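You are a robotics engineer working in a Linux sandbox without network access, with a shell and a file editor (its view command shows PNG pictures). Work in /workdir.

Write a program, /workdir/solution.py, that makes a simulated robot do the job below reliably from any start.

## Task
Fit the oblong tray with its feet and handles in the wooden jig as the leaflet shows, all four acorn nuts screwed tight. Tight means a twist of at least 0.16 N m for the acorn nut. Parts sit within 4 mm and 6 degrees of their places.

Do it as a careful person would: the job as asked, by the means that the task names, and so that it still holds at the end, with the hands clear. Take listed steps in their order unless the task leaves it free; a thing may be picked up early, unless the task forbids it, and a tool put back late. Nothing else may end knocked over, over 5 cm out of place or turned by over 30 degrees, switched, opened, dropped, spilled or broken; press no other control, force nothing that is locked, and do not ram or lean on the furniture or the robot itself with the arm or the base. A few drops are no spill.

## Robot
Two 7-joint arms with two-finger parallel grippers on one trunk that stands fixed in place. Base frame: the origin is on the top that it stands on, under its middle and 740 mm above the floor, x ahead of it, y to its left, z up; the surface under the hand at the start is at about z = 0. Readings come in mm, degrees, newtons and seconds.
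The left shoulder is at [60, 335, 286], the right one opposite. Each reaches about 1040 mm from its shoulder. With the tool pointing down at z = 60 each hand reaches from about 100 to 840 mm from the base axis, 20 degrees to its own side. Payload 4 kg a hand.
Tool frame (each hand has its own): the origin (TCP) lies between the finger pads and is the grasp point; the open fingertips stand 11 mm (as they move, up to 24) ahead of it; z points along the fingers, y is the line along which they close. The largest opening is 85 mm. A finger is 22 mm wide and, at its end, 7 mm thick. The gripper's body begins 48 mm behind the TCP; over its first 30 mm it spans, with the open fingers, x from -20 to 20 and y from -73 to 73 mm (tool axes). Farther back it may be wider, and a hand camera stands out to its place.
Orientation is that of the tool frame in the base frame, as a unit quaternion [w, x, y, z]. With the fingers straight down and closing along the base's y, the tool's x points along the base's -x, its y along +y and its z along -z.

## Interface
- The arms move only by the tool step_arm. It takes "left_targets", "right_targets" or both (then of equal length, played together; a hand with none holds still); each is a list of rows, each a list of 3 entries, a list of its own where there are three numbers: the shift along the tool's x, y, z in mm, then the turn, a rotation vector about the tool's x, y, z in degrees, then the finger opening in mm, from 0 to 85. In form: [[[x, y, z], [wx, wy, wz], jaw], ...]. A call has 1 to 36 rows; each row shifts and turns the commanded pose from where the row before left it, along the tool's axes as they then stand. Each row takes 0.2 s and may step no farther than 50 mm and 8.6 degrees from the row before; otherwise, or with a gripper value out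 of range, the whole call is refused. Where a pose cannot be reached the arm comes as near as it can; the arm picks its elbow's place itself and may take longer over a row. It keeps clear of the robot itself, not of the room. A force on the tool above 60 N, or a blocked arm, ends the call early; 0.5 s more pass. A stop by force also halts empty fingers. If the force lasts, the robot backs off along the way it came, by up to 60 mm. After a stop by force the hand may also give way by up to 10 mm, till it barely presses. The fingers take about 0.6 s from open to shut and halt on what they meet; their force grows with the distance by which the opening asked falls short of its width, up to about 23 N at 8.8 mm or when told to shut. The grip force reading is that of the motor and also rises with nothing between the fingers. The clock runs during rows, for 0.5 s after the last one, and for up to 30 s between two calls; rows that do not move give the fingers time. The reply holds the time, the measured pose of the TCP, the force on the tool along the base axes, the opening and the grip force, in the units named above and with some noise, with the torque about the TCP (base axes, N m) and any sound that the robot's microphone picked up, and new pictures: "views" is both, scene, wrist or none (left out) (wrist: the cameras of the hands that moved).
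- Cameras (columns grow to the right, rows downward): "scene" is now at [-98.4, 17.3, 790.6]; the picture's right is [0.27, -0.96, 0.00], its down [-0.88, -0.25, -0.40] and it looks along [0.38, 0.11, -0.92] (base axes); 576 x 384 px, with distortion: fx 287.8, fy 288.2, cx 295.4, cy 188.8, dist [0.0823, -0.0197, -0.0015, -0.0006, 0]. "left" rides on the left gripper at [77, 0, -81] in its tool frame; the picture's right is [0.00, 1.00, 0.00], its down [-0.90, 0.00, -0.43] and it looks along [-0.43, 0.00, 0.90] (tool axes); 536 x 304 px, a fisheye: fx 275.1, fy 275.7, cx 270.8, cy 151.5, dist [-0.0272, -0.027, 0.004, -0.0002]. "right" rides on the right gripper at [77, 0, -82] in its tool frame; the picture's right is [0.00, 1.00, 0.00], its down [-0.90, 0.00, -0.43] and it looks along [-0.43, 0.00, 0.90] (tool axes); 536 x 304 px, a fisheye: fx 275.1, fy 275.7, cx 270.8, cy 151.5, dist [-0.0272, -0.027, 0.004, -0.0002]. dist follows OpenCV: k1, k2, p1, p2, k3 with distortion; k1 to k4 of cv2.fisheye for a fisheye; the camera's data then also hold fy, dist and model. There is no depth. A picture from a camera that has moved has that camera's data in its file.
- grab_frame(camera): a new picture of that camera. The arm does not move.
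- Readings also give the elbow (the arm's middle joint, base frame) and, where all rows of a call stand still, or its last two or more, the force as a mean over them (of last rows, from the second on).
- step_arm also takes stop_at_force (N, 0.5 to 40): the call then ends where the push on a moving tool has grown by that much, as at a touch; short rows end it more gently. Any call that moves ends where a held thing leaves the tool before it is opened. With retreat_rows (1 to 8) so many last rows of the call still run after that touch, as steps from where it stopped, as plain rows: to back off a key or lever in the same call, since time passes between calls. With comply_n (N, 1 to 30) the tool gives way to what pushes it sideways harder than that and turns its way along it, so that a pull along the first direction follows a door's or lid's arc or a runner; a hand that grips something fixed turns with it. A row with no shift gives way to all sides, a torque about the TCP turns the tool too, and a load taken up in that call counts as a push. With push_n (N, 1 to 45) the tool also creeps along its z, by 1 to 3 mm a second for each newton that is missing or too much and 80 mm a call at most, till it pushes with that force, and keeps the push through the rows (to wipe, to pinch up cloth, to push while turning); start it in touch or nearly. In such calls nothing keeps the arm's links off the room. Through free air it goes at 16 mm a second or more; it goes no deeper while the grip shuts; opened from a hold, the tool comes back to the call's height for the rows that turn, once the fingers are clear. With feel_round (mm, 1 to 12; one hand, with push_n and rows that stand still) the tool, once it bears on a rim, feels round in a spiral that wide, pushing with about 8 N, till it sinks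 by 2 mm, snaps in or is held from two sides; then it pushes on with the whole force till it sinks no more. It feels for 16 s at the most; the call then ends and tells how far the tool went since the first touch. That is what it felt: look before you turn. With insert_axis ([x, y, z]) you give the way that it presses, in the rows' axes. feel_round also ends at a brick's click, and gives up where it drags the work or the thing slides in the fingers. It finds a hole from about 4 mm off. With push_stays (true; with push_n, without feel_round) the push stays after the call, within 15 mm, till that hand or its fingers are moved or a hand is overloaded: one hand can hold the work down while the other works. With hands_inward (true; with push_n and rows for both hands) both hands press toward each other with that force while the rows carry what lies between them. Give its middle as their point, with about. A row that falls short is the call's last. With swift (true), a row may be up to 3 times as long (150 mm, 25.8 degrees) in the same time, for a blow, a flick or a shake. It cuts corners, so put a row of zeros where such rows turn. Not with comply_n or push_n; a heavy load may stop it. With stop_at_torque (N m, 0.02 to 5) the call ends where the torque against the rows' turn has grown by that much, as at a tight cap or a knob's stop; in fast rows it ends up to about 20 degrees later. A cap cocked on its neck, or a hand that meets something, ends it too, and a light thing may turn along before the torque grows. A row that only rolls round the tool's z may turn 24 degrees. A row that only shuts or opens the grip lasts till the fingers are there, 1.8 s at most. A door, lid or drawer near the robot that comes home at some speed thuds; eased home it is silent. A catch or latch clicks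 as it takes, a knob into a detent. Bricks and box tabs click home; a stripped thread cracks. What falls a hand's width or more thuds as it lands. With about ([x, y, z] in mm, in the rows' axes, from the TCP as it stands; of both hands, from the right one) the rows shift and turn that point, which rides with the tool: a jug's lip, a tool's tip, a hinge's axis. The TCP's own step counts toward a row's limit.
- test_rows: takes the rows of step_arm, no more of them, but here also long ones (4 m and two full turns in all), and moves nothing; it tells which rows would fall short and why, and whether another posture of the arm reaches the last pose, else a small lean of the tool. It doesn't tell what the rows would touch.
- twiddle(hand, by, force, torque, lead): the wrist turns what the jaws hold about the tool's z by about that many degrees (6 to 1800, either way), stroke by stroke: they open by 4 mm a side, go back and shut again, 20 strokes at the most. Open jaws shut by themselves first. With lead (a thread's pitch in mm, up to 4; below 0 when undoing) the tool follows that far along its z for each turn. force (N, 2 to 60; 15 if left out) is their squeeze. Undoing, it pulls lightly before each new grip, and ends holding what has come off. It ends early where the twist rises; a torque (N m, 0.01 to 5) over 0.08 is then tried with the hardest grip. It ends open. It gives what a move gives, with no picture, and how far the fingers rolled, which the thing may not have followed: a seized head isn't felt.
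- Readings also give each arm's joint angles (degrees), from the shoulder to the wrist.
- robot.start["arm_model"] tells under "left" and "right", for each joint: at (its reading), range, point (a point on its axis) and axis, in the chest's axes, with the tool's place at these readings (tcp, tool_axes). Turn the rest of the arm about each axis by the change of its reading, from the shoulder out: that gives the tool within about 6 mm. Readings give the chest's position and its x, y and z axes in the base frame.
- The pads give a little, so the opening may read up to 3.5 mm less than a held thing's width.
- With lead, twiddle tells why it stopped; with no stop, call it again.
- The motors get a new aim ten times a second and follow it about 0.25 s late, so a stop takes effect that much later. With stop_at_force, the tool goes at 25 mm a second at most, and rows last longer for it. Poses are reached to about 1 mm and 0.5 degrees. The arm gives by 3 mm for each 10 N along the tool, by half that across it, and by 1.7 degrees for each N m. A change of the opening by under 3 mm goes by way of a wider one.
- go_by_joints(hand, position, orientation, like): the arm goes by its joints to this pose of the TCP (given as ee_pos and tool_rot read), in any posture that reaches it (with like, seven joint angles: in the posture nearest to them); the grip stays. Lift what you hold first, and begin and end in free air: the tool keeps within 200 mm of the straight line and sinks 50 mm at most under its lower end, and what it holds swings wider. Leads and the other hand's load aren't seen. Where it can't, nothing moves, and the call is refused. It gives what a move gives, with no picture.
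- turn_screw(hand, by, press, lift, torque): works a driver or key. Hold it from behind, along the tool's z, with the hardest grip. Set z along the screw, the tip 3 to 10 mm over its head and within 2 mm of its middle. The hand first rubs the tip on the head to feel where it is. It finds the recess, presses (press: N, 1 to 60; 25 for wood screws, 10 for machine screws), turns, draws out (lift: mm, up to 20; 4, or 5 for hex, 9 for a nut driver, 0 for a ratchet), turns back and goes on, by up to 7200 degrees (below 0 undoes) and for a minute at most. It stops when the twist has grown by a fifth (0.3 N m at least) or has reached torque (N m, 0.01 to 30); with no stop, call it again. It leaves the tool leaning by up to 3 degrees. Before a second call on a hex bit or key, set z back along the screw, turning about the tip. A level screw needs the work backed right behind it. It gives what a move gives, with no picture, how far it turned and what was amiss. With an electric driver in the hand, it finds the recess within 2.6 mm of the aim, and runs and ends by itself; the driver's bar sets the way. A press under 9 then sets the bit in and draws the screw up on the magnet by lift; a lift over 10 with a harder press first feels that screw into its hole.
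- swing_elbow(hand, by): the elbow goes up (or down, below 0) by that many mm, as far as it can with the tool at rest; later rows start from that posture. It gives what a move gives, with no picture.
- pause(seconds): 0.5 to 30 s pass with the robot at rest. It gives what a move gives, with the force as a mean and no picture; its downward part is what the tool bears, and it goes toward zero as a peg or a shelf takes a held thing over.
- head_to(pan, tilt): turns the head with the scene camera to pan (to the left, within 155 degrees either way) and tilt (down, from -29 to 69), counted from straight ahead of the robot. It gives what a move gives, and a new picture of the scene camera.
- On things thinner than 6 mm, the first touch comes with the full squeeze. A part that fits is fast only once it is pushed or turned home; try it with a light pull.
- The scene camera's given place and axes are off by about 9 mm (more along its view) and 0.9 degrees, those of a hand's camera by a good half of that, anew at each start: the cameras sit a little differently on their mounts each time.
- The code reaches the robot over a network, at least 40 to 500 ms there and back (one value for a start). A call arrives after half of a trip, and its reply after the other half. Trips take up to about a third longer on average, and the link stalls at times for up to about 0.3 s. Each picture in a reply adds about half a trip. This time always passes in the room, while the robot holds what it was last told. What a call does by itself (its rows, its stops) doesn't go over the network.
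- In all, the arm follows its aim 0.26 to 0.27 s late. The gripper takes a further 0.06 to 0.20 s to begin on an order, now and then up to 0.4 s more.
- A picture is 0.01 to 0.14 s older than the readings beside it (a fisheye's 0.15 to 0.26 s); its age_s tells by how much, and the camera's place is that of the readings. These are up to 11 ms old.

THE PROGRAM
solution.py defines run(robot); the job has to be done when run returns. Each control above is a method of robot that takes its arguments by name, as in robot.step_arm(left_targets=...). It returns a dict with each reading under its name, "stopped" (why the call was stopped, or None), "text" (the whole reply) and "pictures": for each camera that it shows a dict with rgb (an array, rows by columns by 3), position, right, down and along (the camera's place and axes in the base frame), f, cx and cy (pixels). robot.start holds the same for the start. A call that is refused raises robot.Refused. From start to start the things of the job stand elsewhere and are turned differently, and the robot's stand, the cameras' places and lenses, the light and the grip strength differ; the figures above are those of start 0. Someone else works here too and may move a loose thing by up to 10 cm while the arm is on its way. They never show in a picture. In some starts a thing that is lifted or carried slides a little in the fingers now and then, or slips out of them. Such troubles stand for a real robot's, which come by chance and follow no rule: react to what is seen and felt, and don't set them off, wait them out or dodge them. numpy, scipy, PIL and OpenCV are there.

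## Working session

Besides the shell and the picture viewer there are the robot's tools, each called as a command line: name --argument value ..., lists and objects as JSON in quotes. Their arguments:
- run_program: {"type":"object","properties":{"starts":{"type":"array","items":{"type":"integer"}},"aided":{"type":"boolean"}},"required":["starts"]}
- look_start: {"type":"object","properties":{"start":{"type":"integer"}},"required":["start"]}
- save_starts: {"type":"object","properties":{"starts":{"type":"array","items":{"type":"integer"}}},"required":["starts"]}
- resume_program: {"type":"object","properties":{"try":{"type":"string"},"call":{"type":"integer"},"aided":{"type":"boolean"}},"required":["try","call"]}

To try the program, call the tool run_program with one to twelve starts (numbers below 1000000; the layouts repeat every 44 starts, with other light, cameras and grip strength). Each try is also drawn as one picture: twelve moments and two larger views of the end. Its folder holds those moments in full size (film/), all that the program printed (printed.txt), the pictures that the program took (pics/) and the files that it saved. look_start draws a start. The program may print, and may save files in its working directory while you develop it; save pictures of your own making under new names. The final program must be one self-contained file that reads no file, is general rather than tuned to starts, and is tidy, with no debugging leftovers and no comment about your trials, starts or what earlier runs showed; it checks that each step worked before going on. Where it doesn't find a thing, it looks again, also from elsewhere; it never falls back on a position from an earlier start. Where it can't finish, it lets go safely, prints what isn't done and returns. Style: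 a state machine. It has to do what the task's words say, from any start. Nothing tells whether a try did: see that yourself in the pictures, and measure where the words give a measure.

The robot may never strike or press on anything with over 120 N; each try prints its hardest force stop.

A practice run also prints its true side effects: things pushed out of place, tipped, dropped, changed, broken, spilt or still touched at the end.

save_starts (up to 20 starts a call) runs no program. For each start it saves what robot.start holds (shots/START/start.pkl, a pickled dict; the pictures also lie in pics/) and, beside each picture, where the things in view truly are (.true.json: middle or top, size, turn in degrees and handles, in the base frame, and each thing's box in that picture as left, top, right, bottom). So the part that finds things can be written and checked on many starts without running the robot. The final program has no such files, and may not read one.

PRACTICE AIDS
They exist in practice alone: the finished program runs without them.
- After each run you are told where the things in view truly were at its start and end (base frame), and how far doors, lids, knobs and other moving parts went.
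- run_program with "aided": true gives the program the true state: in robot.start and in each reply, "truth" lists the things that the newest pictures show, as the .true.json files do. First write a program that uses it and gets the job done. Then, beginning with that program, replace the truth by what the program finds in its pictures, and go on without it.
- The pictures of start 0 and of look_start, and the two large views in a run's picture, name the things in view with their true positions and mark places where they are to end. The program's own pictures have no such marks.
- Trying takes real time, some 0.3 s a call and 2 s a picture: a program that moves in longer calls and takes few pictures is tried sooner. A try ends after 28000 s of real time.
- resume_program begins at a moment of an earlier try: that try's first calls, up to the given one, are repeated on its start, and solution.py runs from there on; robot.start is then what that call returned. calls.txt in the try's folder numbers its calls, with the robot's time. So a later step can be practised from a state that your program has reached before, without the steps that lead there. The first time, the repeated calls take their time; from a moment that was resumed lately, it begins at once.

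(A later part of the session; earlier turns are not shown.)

```bash
cd /workdir && cat src/m_job.py
```

```text
# ---------------------------------------------------------------- the job

HEAD_POSES = ((0, 62), (-35, 58), (35, 58), (0, 45), (-75, 60), (75, 60))
WELL_SEEN = 0.55
CATCH = {'foot': 7.0, 'tray': 15.5, 'handle': 12.5, 'nut': 2.5}     # how high over its seat a part can catch
PLAY = {'foot': 2.0, 'tray': 3.5, 'handle': 2.5, 'nut': 1.3}        # how high over its seat it still counts as in
NUT_HEIGHT = 29.0
THREAD = 6.3        # the depth that a nut is screwed down by, at 1 mm a turn
TWISTS = (0.24, 0.21, 0.19)     # N m; a weak grip may slide at the higher ones
MOST_TRIES = 7


@dataclass
class Task:
    """A part on its way to a slot or, with no slot, to a free place on the table."""
    part: Thing
    slot: Slot = None
    transfer: Transfer = None
    arm: Arm = None
    misses: int = 0
    stroke: Stroke = None
    turned: float = 0.0


class Job:
    """The state machine: each state is a method that returns the next one, or None at the end."""

    def __init__(self, robot):
        self.rig = Rig(robot)
        self.bench = self.motion = self.task = self.scene = self.hunt = None
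        self.stage = 'foot'
        self.mishaps = 0

    def run(self):
        state = self.survey
        for _ in range(900):
            try:
                state = state()
            except Mishap as mishap:
                print(f'{mishap}')
                self.mishaps += 1
                state = self.recover if self.mishaps < 45 else None
            if state is None:
                break
        self.finish()

    # ---- getting to know the bench

    def survey(self):
        """Finds the table, the jig, the leaflet and the wall with the head camera."""
        for arm in self.rig.arms:
            arm.unwind()
        for pan, tilt in HEAD_POSES:
            self.rig.call('head_to', pan=pan, tilt=tilt)
            self.scene = self.rig.look('scene')
            top = find_table(self.scene)
            jig = search(self.scene, 'jig', (top > 70) & cells_near(vec(450, 0), 550))
            leaflet = jig and jig.match > 0.4 and self.find_leaflet(top, jig.pose)
            if leaflet:
                self.bench = Bench(top, jig.pose, leaflet.pose, find_wall(self.scene, jig.pose, leaflet.pose), doubt=25)
                self.motion = Motion(self.rig, self.bench)
                return self.measure_jig
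        raise Mishap('the jig and the leaflet are not to be seen')

    def find_leaflet(self, top, jig):
        return search(self.scene, 'leaflet', (top > 40) & cells_near(place(jig), 600) & ~cells_near(place(jig), 170))

    def measure_jig(self):
        """Looks at both ends of the jig from all round, which gives its place and how each camera sits."""
        bench, views = self.bench, []
        for arm in self.rig.arms:
            for number, spin in enumerate((45, 135, 225, 315)):
                for end in (STUD_X, -STUD_X)[::(-1) ** number]:
                    target = carry(bench.jig, (end, 0, JIG_TOP))
                    yaw = stance_of(arm.side, shift(*target) @ DOWN)[0] + OUTWARD[arm.side] * spin
                    with suppress(NoWay):
                        views.append(self.motion.visit(target, (235, 290), [arm], (yaw, yaw - 25, yaw + 25)))
        nearer = search(views[0], 'jig', cells_near(place(bench.jig), 80)) if views else None
        bench.jig, matches = calibrate(nearer.pose if nearer else bench.jig, views + [self.scene])
        for name in SIDES:
            if sum(match > 0.6 for view, match in zip(views, matches) if view.camera is self.rig.cameras[name]) < 3:
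                raise Mishap(f'the {name} camera has not got the measure of the jig')
        bench.top, bench.slots, bench.doubt = find_table(self.scene), slots_of(bench.jig), 0
        leaflet = self.find_leaflet(bench.top, bench.jig)
        bench.leaflet = fit('leaflet', leaflet.pose if leaflet else bench.leaflet, views, FLAT, (22, 14, 8, 5, 3, 2)).pose
        bench.wall = find_wall(self.scene, bench.jig, bench.leaflet)
        self.overlook(self.scene)
        for view in views:
            self.notice(view)
        return self.choose

    def overlook(self, view):
        """Takes hints of where the tray and the small parts are from the head camera."""
        bench = self.bench
        if not any(tray.kind == 'tray' and getattr(tray, 'quality', 1) >= WELL_SEEN for tray in bench.parts()):
            hidden = behind_leaflet(bench.leaflet, place(view.lens.pose), np.dstack([FLOOR_PLAN, 0 * bench.top]))
            tray = search(view, 'tray', (bench.top > 70) & ~hidden)
            if tray:
                bench.loose = [part for part in bench.loose if part.kind != 'tray'] + [Thing('tray', tray.pose)]
        notice(view, bench, lambda point: True)

    def notice(self, view, near=None):
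        notice(view, self.bench, lambda point: view.sharpness(point) > 0.65 if near is None
               else np.linalg.norm(point[:2] - near[:2]) < 150)

    def places_to_look(self, kind):
        """Goes on looking for a kind of part, with a pause after each look: first at the hints, then everywhere."""
        for pan, tilt in (None, None), *HEAD_POSES[:3]:
            if pan is not None:
                for arm in self.rig.arms:
                    self.motion.rest(arm)
                self.rig.call('head_to', pan=pan, tilt=tilt)
                self.overlook(self.rig.look('scene'))
                yield
            for _ in range(12):
                hints = [part for part in self.bench.loose if part.quality < WELL_SEEN and (kind == 'tray') == (part.kind == 'tray')]
                if hints:
                    self.follow(max(hints, key=lambda hint: (hint.kind == kind, hint.quality)))
                    yield
        points = FLOOR_PLAN[::24, ::24].reshape(-1, 2)
        reach = np.min([np.linalg.norm(points - shoulder[:2], axis=1) for shoulder in SHOULDER.values()], 0)
        points = points[(plan_value(self.bench.top, points) > 0) & (reach < 850)]
        for point in sorted(points, key=lambda point: np.linalg.norm(point - place(self.bench.jig)[:2])):
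            with suppress(NoWay):
                self.notice(self.motion.visit(vec(*point, 0), (300, 360)))
                yield

    def follow(self, hint):
        """Looks at a part that has only been glimpsed, and forgets it if that doesn't bear it out."""
        with suppress(NoWay):
            for _ in range(2):
                if hint.kind == 'tray':
                    self.measure_tray(hint)
                elif hint in self.bench.loose and hint.quality < WELL_SEEN:
                    self.notice(self.motion.visit(carry(hint.pose, middle(hint.kind))))
                if hint.quality >= WELL_SEEN:
                    return
        if hint in self.bench.loose:
            self.bench.loose.remove(hint)

    def measure_tray(self, tray):
        """The loose tray's pose, from one view if it lies flat on the table and from two if it doesn't."""
        target = carry(tray.pose, middle('tray'))
        views = [self.motion.visit(target, (290, 350, 420))]
        found = search(views[0], 'tray', cells_near(target, 170))
        if not found or found.match < 0.6 or apart(found.pose, self.bench.jig) < 220:
            views.append(self.motion.visit(target, (290, 350, 420)))
            starts = [tray.pose] + ([shift(z=z) @ found.pose for z in (0, 50)] if found else [])
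            found = max((fit('tray', start, views, (20, 20, 20, 6, 6, 6), (24, 16, 10, 6, 4, 3, 2, 1.5)) for start in starts),
                        key=lambda found: found.match)
        if found.match > 0.45:
            tray.pose, tray.quality = found.pose, 1.0

    def find(self):
        """Looks for a part of the kind that is needed next."""
        self.hunt = self.hunt or self.places_to_look(self.stage)
        for _ in self.hunt:
            if any(part.quality >= WELL_SEEN and part.tries < MOST_TRIES for part in self.bench.loose if part.kind == self.stage):
                return self.choose
        print(f'no {self.stage} within reach is to be found')
        return None

    # ---- deciding what comes next

    def choose(self):
        """Picks the next slot in the leaflet's order and a part for it."""
        bench = self.bench
        slot = next((slot for slot in bench.slots if not slot.done), None)
        if (slot and slot.kind) != self.stage:
            return self.inspect
        if not slot or slot.tries >= MOST_TRIES:
            return None
        if slot.filled:
            self.task = Task(None, slot)
            return self.reach_nut
        for part in self.in_the_way() if slot.kind == 'tray' else []:
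            if self.take_on(part, None):
                return self.approach
        parts = [part for part in bench.loose if part.kind == slot.kind and part.quality >= WELL_SEEN and part.tries < MOST_TRIES]
        parts.sort(key=lambda part: apart(part.pose, slot.pose) + 150 * part.tries - 1000 * part.set_aside)
        for goal in (slot, None):
            for part in parts:
                if self.take_on(part, goal):
                    return self.approach
        for part in parts:
            part.tries, part.quality = part.tries + 2, WELL_SEEN - 0.1
        return self.find

    def in_the_way(self):
        """The small parts that the tray would hit or cover once it is in the jig."""
        return [part for part in self.bench.loose if part.kind != 'tray' and part.quality >= WELL_SEEN and part.tries < 3
                and not part.set_aside and np.min(tray_radius(self.bench.jig, carry(part.pose, (
                    [(0, -20, 0), (0, 20, 0)] if part.kind == 'handle' else [middle(part.kind)])))) < 1.42]

    def take_on(self, part, slot):
        """Plans a part's way to a slot, or with no slot to a free place; returns whether there is one."""
        if slot:
            if part.kind != 'tray' and (is_lying(part) or part.pose[2, 3] > 5):
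                return False
            goals = equivalents(part.kind, slot.pose @ shift(z=THREAD * (part.kind == 'nut')))
            transfer = self.motion.plan(part, goals, part.kind == 'nut', np.inf if part.set_aside or part.kind == 'tray' else 1)
        else:
            goals = self.motion.free_places(part.kind, place(part.pose), [part])
            transfer = self.motion.plan(part, goals) if len(goals) else None
        if transfer:
            self.task = Task(part, slot, transfer, self.rig.arms[SIDES.index(transfer.side)])
        return bool(transfer)

    # ---- picking up

    def approach(self):
        """Brings the open hand near the part and looks whether it is where it was thought to be."""
        task, part = self.task, self.task.part
        kind, lying, before = part.kind, is_lying(part), part.pose
        self.hunt = None
        part.tries += 1
        hover = part.pose @ task.transfer.grasp @ shift(z=-HOVER)
        self.motion.go(task.arm, hover, holds_of(kind, lying).opening)
        view = self.rig.look(task.arm.side)
        if kind == 'tray':
            found = fit('tray', part.pose, [view], (0.3, 6, 0, 0, 0, 0.3), (12, 8, 5, 3, 2, 1.5), axes=part.pose)
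            part.pose, part.quality = (found.pose, 1.0) if found.match > 0.4 else (part.pose, 0.0)
        else:
            part.quality = min(part.quality, WELL_SEEN - 0.1)
            self.notice(view, place(part.pose))
        if part not in self.bench.loose or part.quality < WELL_SEEN or (part.kind, is_lying(part)) != (kind, lying):
            return self.choose
        part.pose = min(equivalents(kind, part.pose) if not lying else [part.pose], key=lambda pose: gap(pose, before)[1])
        distance, angle = gap(part.pose, before)
        return self.grasp if distance < 5 and angle < 8 else self.choose

    def grasp(self):
        """Closes the fingers on the part, notes how it sits in them, and lifts it."""
        arm, part = self.task.arm, self.task.part
        holds = holds_of(part.kind, is_lying(part))
        tool = part.pose @ self.task.transfer.grasp
        arm.move(tool @ shift(z=-42))
        arm.move(tool @ shift(z=-12), 4, stop_at_force=4)
        arm.glide(tool, 2, stop_at_force=4)
        if gap(arm.tool, tool)[0] > 3.5:
            raise Mishap(f'the fingers have met something beside the {part.kind}')
        arm.grip(0)
        if not max(1.2, holds.width - 3) < arm.width < holds.width + 3.5:
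            raise Mishap(f'the fingers have missed the {part.kind}')
        pose = part.pose
        if part.kind != 'tray':
            found = fit(part.kind, pose, [self.rig.look(arm.side)], (3, 3, 0, 0, 0, 6), (7, 4, 3, 2, 1.5))
            centred = shift(*-arm.tool[:3, 1] * carry(inverse(arm.tool), carry(pose, middle(part.kind)))[1]) @ pose
            pose = found.pose if found.match > 0.6 else centred
        arm.load = Load(part.kind, inverse(arm.tool) @ pose, arm.width)
        self.bench.loose.remove(part)
        arm.move(shift(z=12) @ arm.aim, 4)
        return self.carry

    # ---- putting in

    def carry(self):
        """Takes the part to just over its goal, and makes sure of how it sits in the fingers there."""
        task, arm = self.task, self.task.arm
        kind, goal = arm.load.kind, task.transfer.goal
        above = shift(z=CATCH[kind] + 16 if task.slot else 25) @ goal
        self.motion.go(arm, above @ inverse(arm.load.pose))
        if kind == 'tray' and task.slot:
            return self.line_up_tray
        if (kind == 'foot' or kind != 'tray' and not task.slot) and self.has_slid(arm) and task.slot:
            raise Mishap(f'the {kind} has slid in the fingers')
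        return self.seat if task.slot else self.set_down

    def has_slid(self, arm):
        """Looks at the part in the fingers, and takes up its new pose if it has moved in them."""
        view = self.rig.look(arm.side)
        before = arm.tool @ arm.load.pose
        level = upright(0, 0, 0, yaw_of(arm.tool @ turn(z=90)) - 90)
        found = fit(arm.load.kind, before, [view], (3, 0.5, 3, 1, 5, 3), (12, 8, 5, 3, 2, 1.5), axes=level)
        corners = np.vstack(SHAPES[arm.load.kind])
        moved = np.linalg.norm(view.lens.project(carry(found.pose, corners)) - view.lens.project(carry(before, corners)), axis=1)
        slid = found.match > 0.65 and moved.mean() > 3.5
        if slid:
            arm.load.pose = inverse(arm.tool) @ found.pose
        return slid

    def line_up_tray(self):
        """Measures the tray's holes with the free hand's camera and brings them over the studs."""
        arm, goal = self.task.arm, self.task.transfer.goal
        viewer, view = self.rig.other(arm), None
        for height, needed in zip((32, 24, 22, 22, 22, 22, 22, 22), np.linspace(0.7, 0.35, 8)):
            view = self.rig.look(viewer.side) if view else self.motion.visit(carry(goal, (0, 0, 32)), (240, 290, 340))
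            outline = fit('tray', arm.tool @ arm.load.pose, [view], (6, 6, 6, 4, 4, 3), (16, 10, 6, 4, 3, 2, 1.5), axes=goal)
            holes = fit('holes', outline.pose, [view], (2, 2, 1.5, 0.6, 0.6, 1), (4, 3, 2, 1.5, 1.5), axes=goal)
            if holes.match * holes.seen < needed:
                view = None
                continue
            change = gap(holes.pose, arm.tool @ arm.load.pose)
            arm.load.pose = inverse(arm.tool) @ holes.pose
            arm.move(shift(z=height) @ goal @ inverse(arm.load.pose), 4)
            if height < 30 and change[0] < 1.2 and change[1] < 0.8:
                return self.seat
        raise Mishap("the tray's holes can't be lined up")

    def seat(self):
        """Lowers the part into its slot, feeling round where it catches."""
        task, arm = self.task, self.task.arm
        kind, goal = arm.load.kind, task.transfer.goal
        tool = goal @ inverse(arm.load.pose)

        def lower():
            height = (arm.tool @ arm.load.pose)[2, 3] - goal[2, 3]
            arm.glide(shift(z=-height - 3) @ arm.aim, 0.7, stop_at_force=2.5)
            return (arm.tool @ arm.load.pose)[2, 3] - goal[2, 3]

        for height in (9, 5.5, 3) if kind != 'tray' else (3,):
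            if arm.glide(shift(z=CATCH[kind] + height) @ tool, 3, stop_at_force=3):
                break
        height = lower()
        for radius in (1.2, 2.2):
            if PLAY[kind] < height < CATCH[kind] + 3:
                self.feel_round(arm, shift(z=height) @ goal, radius)
                height = lower()
        if -2.2 < height <= PLAY[kind]:
            return self.release
        task.slot.tries += 1
        task.misses += 1
        arm.move(shift(z=CATCH[kind] + 16 - height) @ arm.aim, 2)
        if task.misses > 1:
            raise Mishap(f'the {task.slot.name} does not go in')
        return self.carry

    def feel_round(self, arm, centre, radius):
        """Presses the held part down lightly and moves it round in a widening spiral, with a little waggle."""
        waggle = 2.5 if arm.load.kind == 'foot' else 0.4
        poses = [shift(*radius * min(1, n / 16) * vec(np.cos(n * np.pi / 4), np.sin(n * np.pi / 4)))
                 @ centre @ turn(z=waggle * np.sin(n * np.pi / 6)) @ inverse(arm.load.pose) for n in range(1, 25)]
        arm.play(poses + [centre @ inverse(arm.load.pose)] * 3, push_n=3, insert_axis=(-arm.aim[2, :3]).round(4).tolist())

    def let_go(self, arm, opening):
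        arm.grip(opening)
        arm.load = None
        arm.move(arm.aim @ shift(z=-40), 6)

    def release(self):
        """Lets go of a part that is in, and looks whether it stays there; a nut is felt for as it is screwed down."""
        arm, slot = self.task.arm, self.task.slot
        if slot.kind == 'nut':
            pivot = arm.tool @ arm.load.pose
            arm.play([shift(z=-angle / 360) @ turned_about(pivot, angle) @ arm.aim for angle in np.linspace(0, FIRST_TURN, 7)[1:]])
        self.let_go(arm, holds_of(slot.kind, False).release)
        slot.filled = slot.kind == 'nut' or self.confirm(slot, self.rig.look(arm.side))
        if not slot.filled:
            self.vacate(slot)
        return self.choose

    def set_down(self):
        """Stands the part on the table, to be picked up afresh."""
        arm, part, goal = self.task.arm, self.task.part, self.task.transfer.goal
        tool = goal @ inverse(arm.load.pose)
        arm.move(shift(z=16) @ tool, 5)
        arm.glide(shift(z=-12) @ tool, 1.2, stop_at_force=2.5)
        part.pose, part.set_aside = upright(*place(arm.tool @ arm.load.pose)[:2], 0, yaw_of(goal)), True
        part.quality = WELL_SEEN if part.kind != 'tray' else 0.0
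        self.bench.loose.append(part)
        self.let_go(arm, max(holds_of(part.kind, False).release, arm.width + 12))
        return self.choose

    # ---- checking

    def shows(self, view, slot):
        """Whether the view shows the part in its slot."""
        found = fit(slot.kind, slot.pose, [view], (2, 2, 0, 0, 0, 2), (5, 3, 2, 1.5))
        distance, angle = gap(found.pose, slot.pose)
        return found.match > 0.45 and found.seen > 0.3 and distance < (2.8 if slot.kind == 'foot' else 4) and angle < 5

    def confirm(self, slot, view):
        """Whether the part is in its slot, by that view or by up to three more from other sides."""
        target, distances = carry(slot.pose, middle(slot.kind)), (290, 350) if slot.kind == 'tray' else (200, 250, 300)
        with suppress(NoWay):
            return self.shows(view, slot) or any(self.shows(self.motion.visit(target, distances), slot) for _ in range(3))
        return False

    def inspect(self):
        """Looks over the step that has just been done, before the next one covers it."""
        view = self.motion.visit(carry(self.bench.jig, (0, 0, 40)), (270, 320, 380))
        for slot in self.bench.slots:
            if slot.kind == self.stage and slot.filled and slot.kind in ('foot', 'handle') and not self.confirm(slot, view):
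                self.vacate(slot)
        self.notice(view)
        self.stage, self.hunt = next((slot.kind for slot in self.bench.slots if not slot.done), None), None
        return self.choose

    def vacate(self, slot):
        """Gives up a part that isn't in its slot after all; it is then looked for round there."""
        slot.filled = False
        slot.tries += 1
        self.bench.loose.append(Thing(slot.kind, slot.pose))
        raise Mishap(f'the {slot.name} has not stayed in its place')

    # ---- screwing

    def reach_nut(self):
        """Brings a hand's open fingers down round the nut that is to be screwed."""
        task, slot = self.task, self.task.slot
        slot.tries += 1
        options = [(stroke.cost + 0.6 * arm.resting, arm, stroke) for arm in self.rig.arms
                   for stroke in strokes(self.motion.space(arm, [slot]), slot.pose, arm.aim)]
        for _, arm, stroke in sorted(options, key=lambda option: option[0])[:8]:
            with suppress(NoWay):
                self.motion.go(arm, stroke.at(stroke.first) @ shift(z=-40), STROKE_OPENING + 3)
                if arm.manages([stroke.at(roll) for roll in np.linspace(stroke.first, stroke.last, 3)]):
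                    task.arm, task.stroke = arm, stroke
                    for back, step in ((26, 6), (12, 3), (0, 2)):
                        arm.move(stroke.at(stroke.first) @ shift(z=-back), step, stop_at_force=4)
                    return self.run_down
        raise Mishap(f'no hand can turn the {slot.name}')

    def run_down(self):
        """Turns the nut in short strokes beside the handle until it resists."""
        task, arm, stroke = self.task, self.task.arm, self.task.stroke
        while task.turned < 1.6 * THREAD * 360:
            poses, jaws = [], []
            for roll in (stroke.roll_of(arm.aim), stroke.last, stroke.last):
                back, onward = stroke.rows(roll, stroke.first), stroke.rows(stroke.first, stroke.last)
                poses += back + onward
                jaws += [STROKE_OPENING] * len(back) + [0] * len(onward)
            if arm.play(poses, jaws, stop_at_torque=0.12):
                return self.tighten
            task.turned += 3 * (stroke.last - stroke.first)
            if abs(arm.width - holds_of('nut', False).width) > 3:
                self.vacate(task.slot)
        return self.tighten

    def tighten(self):
        """Twists the nut with the hardest grip until the wrist feels that it is tight."""
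        task, arm, stroke = self.task, self.task.arm, self.task.stroke
        roll = float(np.clip(-12, stroke.first, stroke.last - 24))
        for _ in range(3):
            arm.grip(STROKE_OPENING)
            arm.play(stroke.rows(stroke.roll_of(arm.aim), roll))
            twist = TWISTS[min(task.misses, len(TWISTS) - 1)]
            reply = self.rig.call('twiddle', hand=arm.side, by=24, force=60, torque=twist, lead=1)
            arm.resume()
            arm.jaw = arm.width
            if 'rose to the torque' in (reply['stopped'] or ''):
                return self.gauge
        task.misses += 1
        if task.misses > 5:
            raise Mishap(f'the {task.slot.name} does not get tight')
        return self.run_down

    def gauge(self):
        """Touches the tight nut's top, to make sure that it has come all the way down."""
        arm, slot, stroke = self.task.arm, self.task.slot, self.task.stroke
        tool = stroke.at(stroke.roll_of(arm.aim))
        arm.move(tool @ shift(z=-40), 6)
        arm.grip(0)
        touched = arm.glide(tool @ shift(z=-15), 1.5, stop_at_force=2.5)
        slot.tight = bool(touched) and carry(inverse(slot.pose), carry(arm.tool, (0, 0, TIP)))[2] < NUT_HEIGHT + THREAD / 2
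        arm.move(tool @ shift(z=-50), 6)
        if not slot.tight:
            raise Mishap(f'the {slot.name} binds before it is down')
        return self.choose

    # ---- when something has gone wrong

    def recover(self):
        """Frees the hands: a part that is still held is set down, one that has fallen is looked for."""
        if not self.bench or not self.bench.slots:
            return self.survey
        self.hunt = None
        for arm in self.rig.arms:
            if arm.load and not arm.holding:
                pose = arm.tool @ arm.load.pose
                self.bench.loose.append(Thing(arm.load.kind, upright(*place(pose)[:2], self.bench.level(place(pose)), yaw_of(pose))))
                arm.load = None
            if not arm.load and arm.tool[2, 3] < 110:
                arm.grip(max(arm.jaw, min(OPEN, arm.width + 11)))
                arm.glide(arm.aim @ shift(z=-40), 5)
        arm = next((arm for arm in self.rig.arms if arm.load), None)
        if not arm:
            return self.choose
        goals = self.motion.free_places(arm.load.kind, place(arm.tool))
        tools = goals @ inverse(arm.load.pose)
        costs = place_costs(self.motion.space(arm), tools, round(arm.width + 12)) + swing(tools, arm.aim) if len(goals) else []
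        for index in np.argsort(costs)[:12]:
            with suppress(NoWay):
                self.motion.go(arm, shift(z=25) @ tools[index])
                self.task.slot, self.task.transfer.goal = None, goals[index]
                return self.carry
        return None

    def finish(self):
        """Lets go of anything still held, takes the hands clear and tells what isn't done."""
        for arm in self.rig.arms:
            with suppress(Mishap):
                if arm.load:
                    arm.glide(shift(z=-arm.aim[2, 3]) @ arm.aim, 3, stop_at_force=3)
                    self.let_go(arm, min(OPEN, arm.width + 12))
            with suppress(Mishap):
                if self.motion:
                    self.motion.rest(arm)
        undone = [slot.name for slot in self.bench.slots if not slot.done] if self.bench and self.bench.slots else ['everything']
        print('not done: ' + ', '.join(undone) if undone else 'the tray is fitted and its four nuts are tight')


def run(robot):
    Job(robot).run()
```

```bash
cd /workdir && cat src/a_head.py src/b_shapes.py src/c_body.py src/g_bench.py
```

```text
"""Fits the footed tray together in its jig: four feet, the tray, two handles, four acorn nuts.

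Lengths are in mm and angles in degrees.  A pose is a 4 x 4 matrix in the base frame.
"""
import itertools
from contextlib import suppress
from dataclasses import dataclass, field
from functools import cached_property, lru_cache

import cv2
import numpy as np
from scipy.spatial.distance import cdist
from scipy.spatial.transform import Rotation


# ---------------------------------------------------------------- poses

def vec(*values):
    return np.array(values, float)


def shift(x=0.0, y=0.0, z=0.0):
    pose = np.eye(4)
    pose[:3, 3] = x, y, z
    return pose


def turn(x=0.0, y=0.0, z=0.0):
    """A turn about the origin, given as a rotation vector."""
    pose = np.eye(4)
    pose[:3, :3] = cv2.Rodrigues(np.radians(vec(x, y, z)))[0]
    return pose


def upright(x, y, z=0.0, yaw=0.0):
    return shift(x, y, z) @ turn(z=yaw)


def inverse(pose):
    result = np.eye(4)
    result[:3, :3] = pose[:3, :3].T
    result[:3, 3] = -pose[:3, :3].T @ pose[:3, 3]
    return result


def carry(pose, points):
    """The points of a pose's own frame, in the frame that the pose is given in."""
    return np.asarray(points, float) @ pose[:3, :3].T + pose[:3, 3]


def nudged(pose, twist):
    """The pose, shifted by twist[:3] and turned about its own origin by twist[3:], on the outer axes."""
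    result = turn(*twist[3:]) @ pose
    result[:3, 3] = pose[:3, 3] + twist[:3]
    return result


def twist_between(start, end):
    """The twist that nudges one pose into the other."""
    rotation = Rotation.from_matrix(end[:3, :3] @ start[:3, :3].T)
    return np.r_[end[:3, 3] - start[:3, 3], rotation.as_rotvec(degrees=True)]


def gap(one, other):
    """How far apart two poses are: distance and angle."""
    twist = twist_between(one, other)
    return np.linalg.norm(twist[:3]), np.linalg.norm(twist[3:])


def place(pose):
    return pose[:3, 3].copy()


def yaw_of(pose):
    return np.degrees(np.arctan2(pose[1, 0], pose[0, 0]))


def tilt_of(pose):
    return np.degrees(np.arccos(np.clip(pose[2, 2], -1, 1)))


def apart(one, other):
    """The level distance between two poses."""
    return np.linalg.norm(one[:2, 3] - other[:2, 3])


def unit(vectors):
    return vectors / (np.linalg.norm(vectors, axis=-1, keepdims=True) + 1e-12)


# ---------------------------------------------------------------- the things of the job

def lathe(profile, count=24):
    """Points on a solid of revolution about z, from its (radius, height) profile."""
    angles = np.linspace(0, 2 * np.pi, count, endpoint=False)
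    return np.array([(r * np.cos(a), r * np.sin(a), z) for r, z in profile for a in angles])


def box(xs, ys, zs):
    return np.array(list(itertools.product(xs, ys, zs)), float)


def oval(half_length, half_width, z, count=96):
    """The tray's outline, a superellipse."""
    angles = np.linspace(0, 2 * np.pi, count, endpoint=False)
    cos, sin = np.cos(angles), np.sin(angles)
    radius = (cos ** 4 + sin ** 4) ** -0.25
    return np.c_[half_length * radius * cos, half_width * radius * sin, np.full(count, float(z))]


def rod(start, end, radius):
    ball = lathe([(radius * np.cos(a), radius * np.sin(a)) for a in np.radians([-70, -35, 0, 35, 70])], 10)
    return np.vstack([ball + start, ball + end])


SHEET = shift(0, -27, 132.5) @ turn(x=-27.5)    # the middle of the leaflet's printed side, which leans back
SHEET_HALF = vec(210, 149.4)


def sheet_points(xs, heights):
    return carry(SHEET, box(xs, (0,), (vec(*heights) / SHEET[2, 3] - 1) * SHEET_HALF[1]))


JIG_HALF = (135.0, 80.0)
JIG_TOP = 18.0
JIG_EDGE = 16.4     # where the bevelled edges show
POCKET_HALF = 12.0
POCKET_FLOOR = 11.0
STUD_X, STUD_Y = 102.0, 52.0
STUDS = [(i * STUD_X, j * STUD_Y) for i in (1, -1) for j in (1, -1)]

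# Each shape is a list of convex pieces, with the origin in the middle of its underside.
SHAPES = {
    'foot': [box((-10.9, 10.9), (-10.9, 10.9), (0, 7.3)),
             lathe([(8, 7), (11.2, 10.5), (11.4, 19), (9.6, 22.5), (6.5, 24.5)]),
             lathe([(6.5, 25), (11.1, 29), (11.1, 31)]),
             lathe([(2.55, 31), (2.55, 46), (1.7, 47)], 12)],
    'nut': [lathe([(10.2, 0), (11.6, 4), (11.9, 14), (10.35, 19), (7.2, 24), (0.8, 29)])],
    'handle': [np.vstack([lathe([(10, 0), (10, 3)]) + (0, side * STUD_Y, 0) for side in (1, -1)]),
               lathe([(5.8, -10), (5.8, 10)])[:, [0, 2, 1]] + (0, 0, 44.5)]
              + [rod((0, side * y0, z0), (0, side * y1, z1), radius)
                 for side in (1, -1)
                 for y0, z0, y1, z1, radius in ((17, 3, 17, 5, 5), (17, 5, 21, 32, 3), (21, 32, 17, 42, 3.5),
                                                (17, 42, 10, 44.5, 4))],
    'tray': [np.vstack([oval(149.1, 99.6, 23.2), oval(136, 87, 0)])],
    'holes': [box((-STUD_X, STUD_X), (-STUD_Y, STUD_Y), (1.5,))],
    'leaflet': [np.vstack([sheet_points((-210, 210), (0, 265)), box((-210, 210), (96,), (0,))])],
    'jig': [box((-JIG_HALF[0], JIG_HALF[0]), (-JIG_HALF[1], JIG_HALF[1]), (0, JIG_TOP))],
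}


@lru_cache(maxsize=None)
def middle(kind):
    points = np.vstack(SHAPES[kind])
    return (points.min(0) + points.max(0)) / 2


# ---------------------------------------------------------------- the robot's body

SIDES = ('left', 'right')
OUTWARD = {'left': 1, 'right': -1}
SHOULDER = {side: vec(60, 330 * OUTWARD[side], 286) for side in SIDES}
UPPER_ARM, FOREARM, HAND = 420.8, 314.3, 309.6
SPAN = (256.0, 725.0)                       # from the shoulder to the wrist
JOINT_LOW = vec(-170, -120, -1, 2, -165, 14, -168)
JOINT_HIGH = vec(170, 120, 1, 144, 165, 115, 168)
DOWN = np.diag([-1.0, 1.0, -1.0, 1.0])      # the tool, pointing down and closing along y
OPEN = 85.0


def wrapped(angle, period=360.0):
    return (angle + period / 2) % period - period / 2


def wrist_of(tools):
    return tools[..., :3, 3] - HAND * tools[..., :3, 2]


def posture(side, tools):
    """Joint angles and elbow's place for tool poses, with the elbow at its highest."""
    reach = wrist_of(tools) - SHOULDER[side]
    bearing = np.arctan2(reach[..., 1], reach[..., 0])
    bend = np.arccos(np.clip((np.sum(reach ** 2, -1) - UPPER_ARM ** 2 - FOREARM ** 2) / (2 * UPPER_ARM * FOREARM), -1, 1))
    lean = (np.arctan2(np.hypot(reach[..., 0], reach[..., 1]), reach[..., 2])
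            - np.arctan2(FOREARM * np.sin(bend), UPPER_ARM + FOREARM * np.cos(bend)))

    def heading(slope):
        return np.stack([np.sin(slope) * np.cos(bearing), np.sin(slope) * np.sin(bearing), np.cos(slope)], -1)

    forearm, under = heading(lean + bend), heading(lean + bend + np.pi / 2)
    wrist = np.stack([under, np.cross(forearm, under), forearm], -2) @ tools[..., :3, :3]
    sign = OUTWARD[side]
    joints = np.stack([-sign * bearing, lean, 0 * lean, bend,
                       sign * np.arctan2(wrist[..., 1, 2], wrist[..., 0, 2]),
                       np.arccos(np.clip(wrist[..., 2, 2], -1, 1)),
                       np.pi + sign * np.arctan2(wrist[..., 2, 1], -wrist[..., 2, 0])], -1)
    return wrapped(np.degrees(joints)), SHOULDER[side] + UPPER_ARM * heading(lean)


def finger_blocks(jaw):
    """Both fingers as blocks in the tool frame; the tips move forward as they close."""
    half = jaw / 2
    joint = np.sqrt(57.5 ** 2 - (half - 5.7) ** 2) - 77.5
    finger = [((-11, 11), (half, half + 7), (joint + 25, joint + 44.5)),
              ((-11, 11), (half, half + 12), (joint + 5, joint + 25)),
              ((-14, 14), (half, half + 31), (joint - 17, joint + 5)),
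              ((-18, 18), (half + 8, max(half + 31, 60)), (-80, joint - 15))]
    return [box(xs, sign * vec(*ys), zs) for xs, ys, zs in finger for sign in (1, -1)]


def balls_in(points):
    """Balls (x, y, z, radius) that fill the bounding box of the points."""
    low, high = points.min(0), points.max(0)
    radius = max(np.min(high - low) / 2, 3.0)
    rows = [np.linspace(a + radius, b - radius, int(np.ceil((b - a) / (2 * radius) - 0.1))) if b - a > 2.2 * radius
            else [(a + b) / 2] for a, b in zip(low, high)]
    return np.array([(*centre, 1.12 * radius) for centre in itertools.product(*rows)])


def balls_along(start, end, radius, count):
    steps = np.linspace(0, 1, count)[:, None]
    centres = np.asarray(start)[..., None, :] * (1 - steps) + np.asarray(end)[..., None, :] * steps
    return np.concatenate([centres, np.full(centres.shape[:-1] + (1,), float(radius))], -1)


def carry_balls(poses, balls):
    centres = balls[:, :3] @ np.swapaxes(poses[..., :3, :3], -1, -2) + poses[..., None, :3, 3]
    return np.concatenate([centres, np.broadcast_to(balls[:, 3:], centres.shape[:-1] + (1,))], -1)


@lru_cache(maxsize=None)
def hand_balls(jaw):
    blocks = finger_blocks(jaw) + [box((-20, 20), (-42, 42), (-105, -48)), box((-54, -20), (-18, 18), (-120, -84)),
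                                   box((64, 99), (-18, 18), (-116, -82)), box((30, 83), (-45, 45), (-175, -135))]
    return np.vstack([balls_in(block) for block in blocks] + [balls_along((0, 0, -125), (0, 0, -HAND), 46, 6)])


def link_balls(side, elbow, wrist):
    return np.concatenate([balls_along(SHOULDER[side], elbow, 64, 9), balls_along(elbow, wrist, 48, 8)], -2)


TRUNK = np.vstack([balls_along((-30, 0, 115), (-95, 0, 600), 28, 14), balls_along((-55, 0, 100), (48, 0, 100), 34, 4),
                   balls_along((0, 0, 20), (0, 0, 50), 56, 2)]
                  + [balls_along(SHOULDER[side] * (1, 1, 0), SHOULDER[side], 54, 8) for side in SIDES]
                  + [np.r_[SHOULDER[side], 82] for side in SIDES])


# ---------------------------------------------------------------- what stands where

def block(low, high, frame=np.eye(4)):
    """A box, as the pose of its middle and its half sizes."""
    low, high = vec(*low), vec(*high)
    return frame @ shift(*(low + high) / 2), (high - low) / 2


def rim_block(first, last):
    run = last - first
    half = np.linalg.norm(run) / 2
    frame = upright(*(first + last) / 2, np.degrees(np.arctan2(run[1], run[0]))) @ turn(x=30)
    return block((-half, -1.5, -13), (half, 1.5, 13), frame)


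# What the arms keep clear of, with a margin round the leaflet and before the wall.
BLOCKS = {
    'foot': [block((-11.5, -11.5, 0), (11.5, 11.5, 31.5)), block((-3, -3, 31), (3, 3, 47.5))],
    'nut': [block((-11, -11, 0), (11, 11, 29))],
    'handle': [block((-10, -62, 0), (10, 62, 3.5)), block((-5, -24, 0), (5, 24, 51))],
    'tray': [block((-120, -75, 0), (120, 75, 3))] + [rim_block(*ends) for ends in ring(oval(143, 93.5, 12, 20))],
    'jig': [block((-JIG_HALF[0], -JIG_HALF[1], 0), (*JIG_HALF, JIG_TOP))],
    'leaflet': [block((-228, -14, -150), (228, 40, 165), SHEET), block((-228, 0, 0), (228, 110, 200))],
    'wall': [block((-2000, 5, 0), (2000, 500, 2000))],
    'table': [block((-2000, -2000, -100), (2000, 2000, -2))],
}


@dataclass(eq=False)
class Thing:
    kind: str
    pose: np.ndarray
    quality: float = 0.0    # how well it has been seen
    tries: int = 0          # how often picking it up has failed
    set_aside: bool = False


@dataclass(eq=False)
class Slot:
    """A part's place in the assembly."""
    kind: str
    pose: np.ndarray
    name: str
    filled: bool = False
    tight: bool = False
    tries: int = 0

    @property
    def done(self):
        return self.filled and (self.tight or self.kind != 'nut')


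SEAT_HEIGHT = {'foot': POCKET_FLOOR, 'tray': 43.0, 'handle': 46.0, 'nut': 49.7}
SYMMETRY = {'foot': 90, 'tray': 180, 'handle': 180, 'nut': 30}
TRAY_FLOOR = 3.0


def slots_of(jig):
    """The assembly's places, in the leaflet's order."""
    spots = {'foot': STUDS, 'tray': [(0, 0)], 'handle': [(STUD_X, 0), (-STUD_X, 0)], 'nut': STUDS}
    return [Slot(kind, jig @ shift(x, y, SEAT_HEIGHT[kind]), f'{kind} {number}' if kind != 'tray' else kind)
            for kind in spots for number, (x, y) in enumerate(spots[kind], 1)]


def tray_radius(tray, points):
    """Under 1 for points above or below the tray, 1 at its rim."""
    return np.sum((carry(inverse(tray), points)[..., :2] / (150, 100)) ** 4, -1) ** 0.25


@dataclass
class Bench:
    top: np.ndarray     # for each cell of the floor plan, how far it lies inside the table's edge
    jig: np.ndarray
    leaflet: np.ndarray
    wall: np.ndarray
    loose: list = field(default_factory=list)
    slots: list = field(default_factory=list)
    doubt: float = 0.0  # how far the leaflet may be from where it seems

    def parts(self, kind=None):
        """The parts whose places are known, loose or fitted."""
        return [part for part in self.loose + [slot for slot in self.slots if slot.filled] if kind in (None, part.kind)]

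    def blocks(self, without=()):
        things = [('table', np.eye(4)), ('wall', self.wall), ('leaflet', self.leaflet), ('jig', self.jig)]
        things += [(part.kind, part.pose) for part in self.parts() if part not in without]
        poses, halves = zip(*[(pose @ frame, half + self.doubt * (kind == 'leaflet'))
                              for kind, pose in things for frame, half in BLOCKS[kind]])
        return np.array(poses), np.array(halves)

    def level(self, points):
        """The height of what a small part would rest on at these points."""
        on_jig = np.all(np.abs(carry(inverse(self.jig), points)[..., :2]) < JIG_HALF, -1)
        heights = np.where(on_jig, JIG_TOP, 0.0)
        for tray in self.parts('tray'):
            heights = np.where(tray_radius(tray.pose, points) < 0.95, tray.pose[2, 3] + TRAY_FLOOR, heights)
        return heights
```

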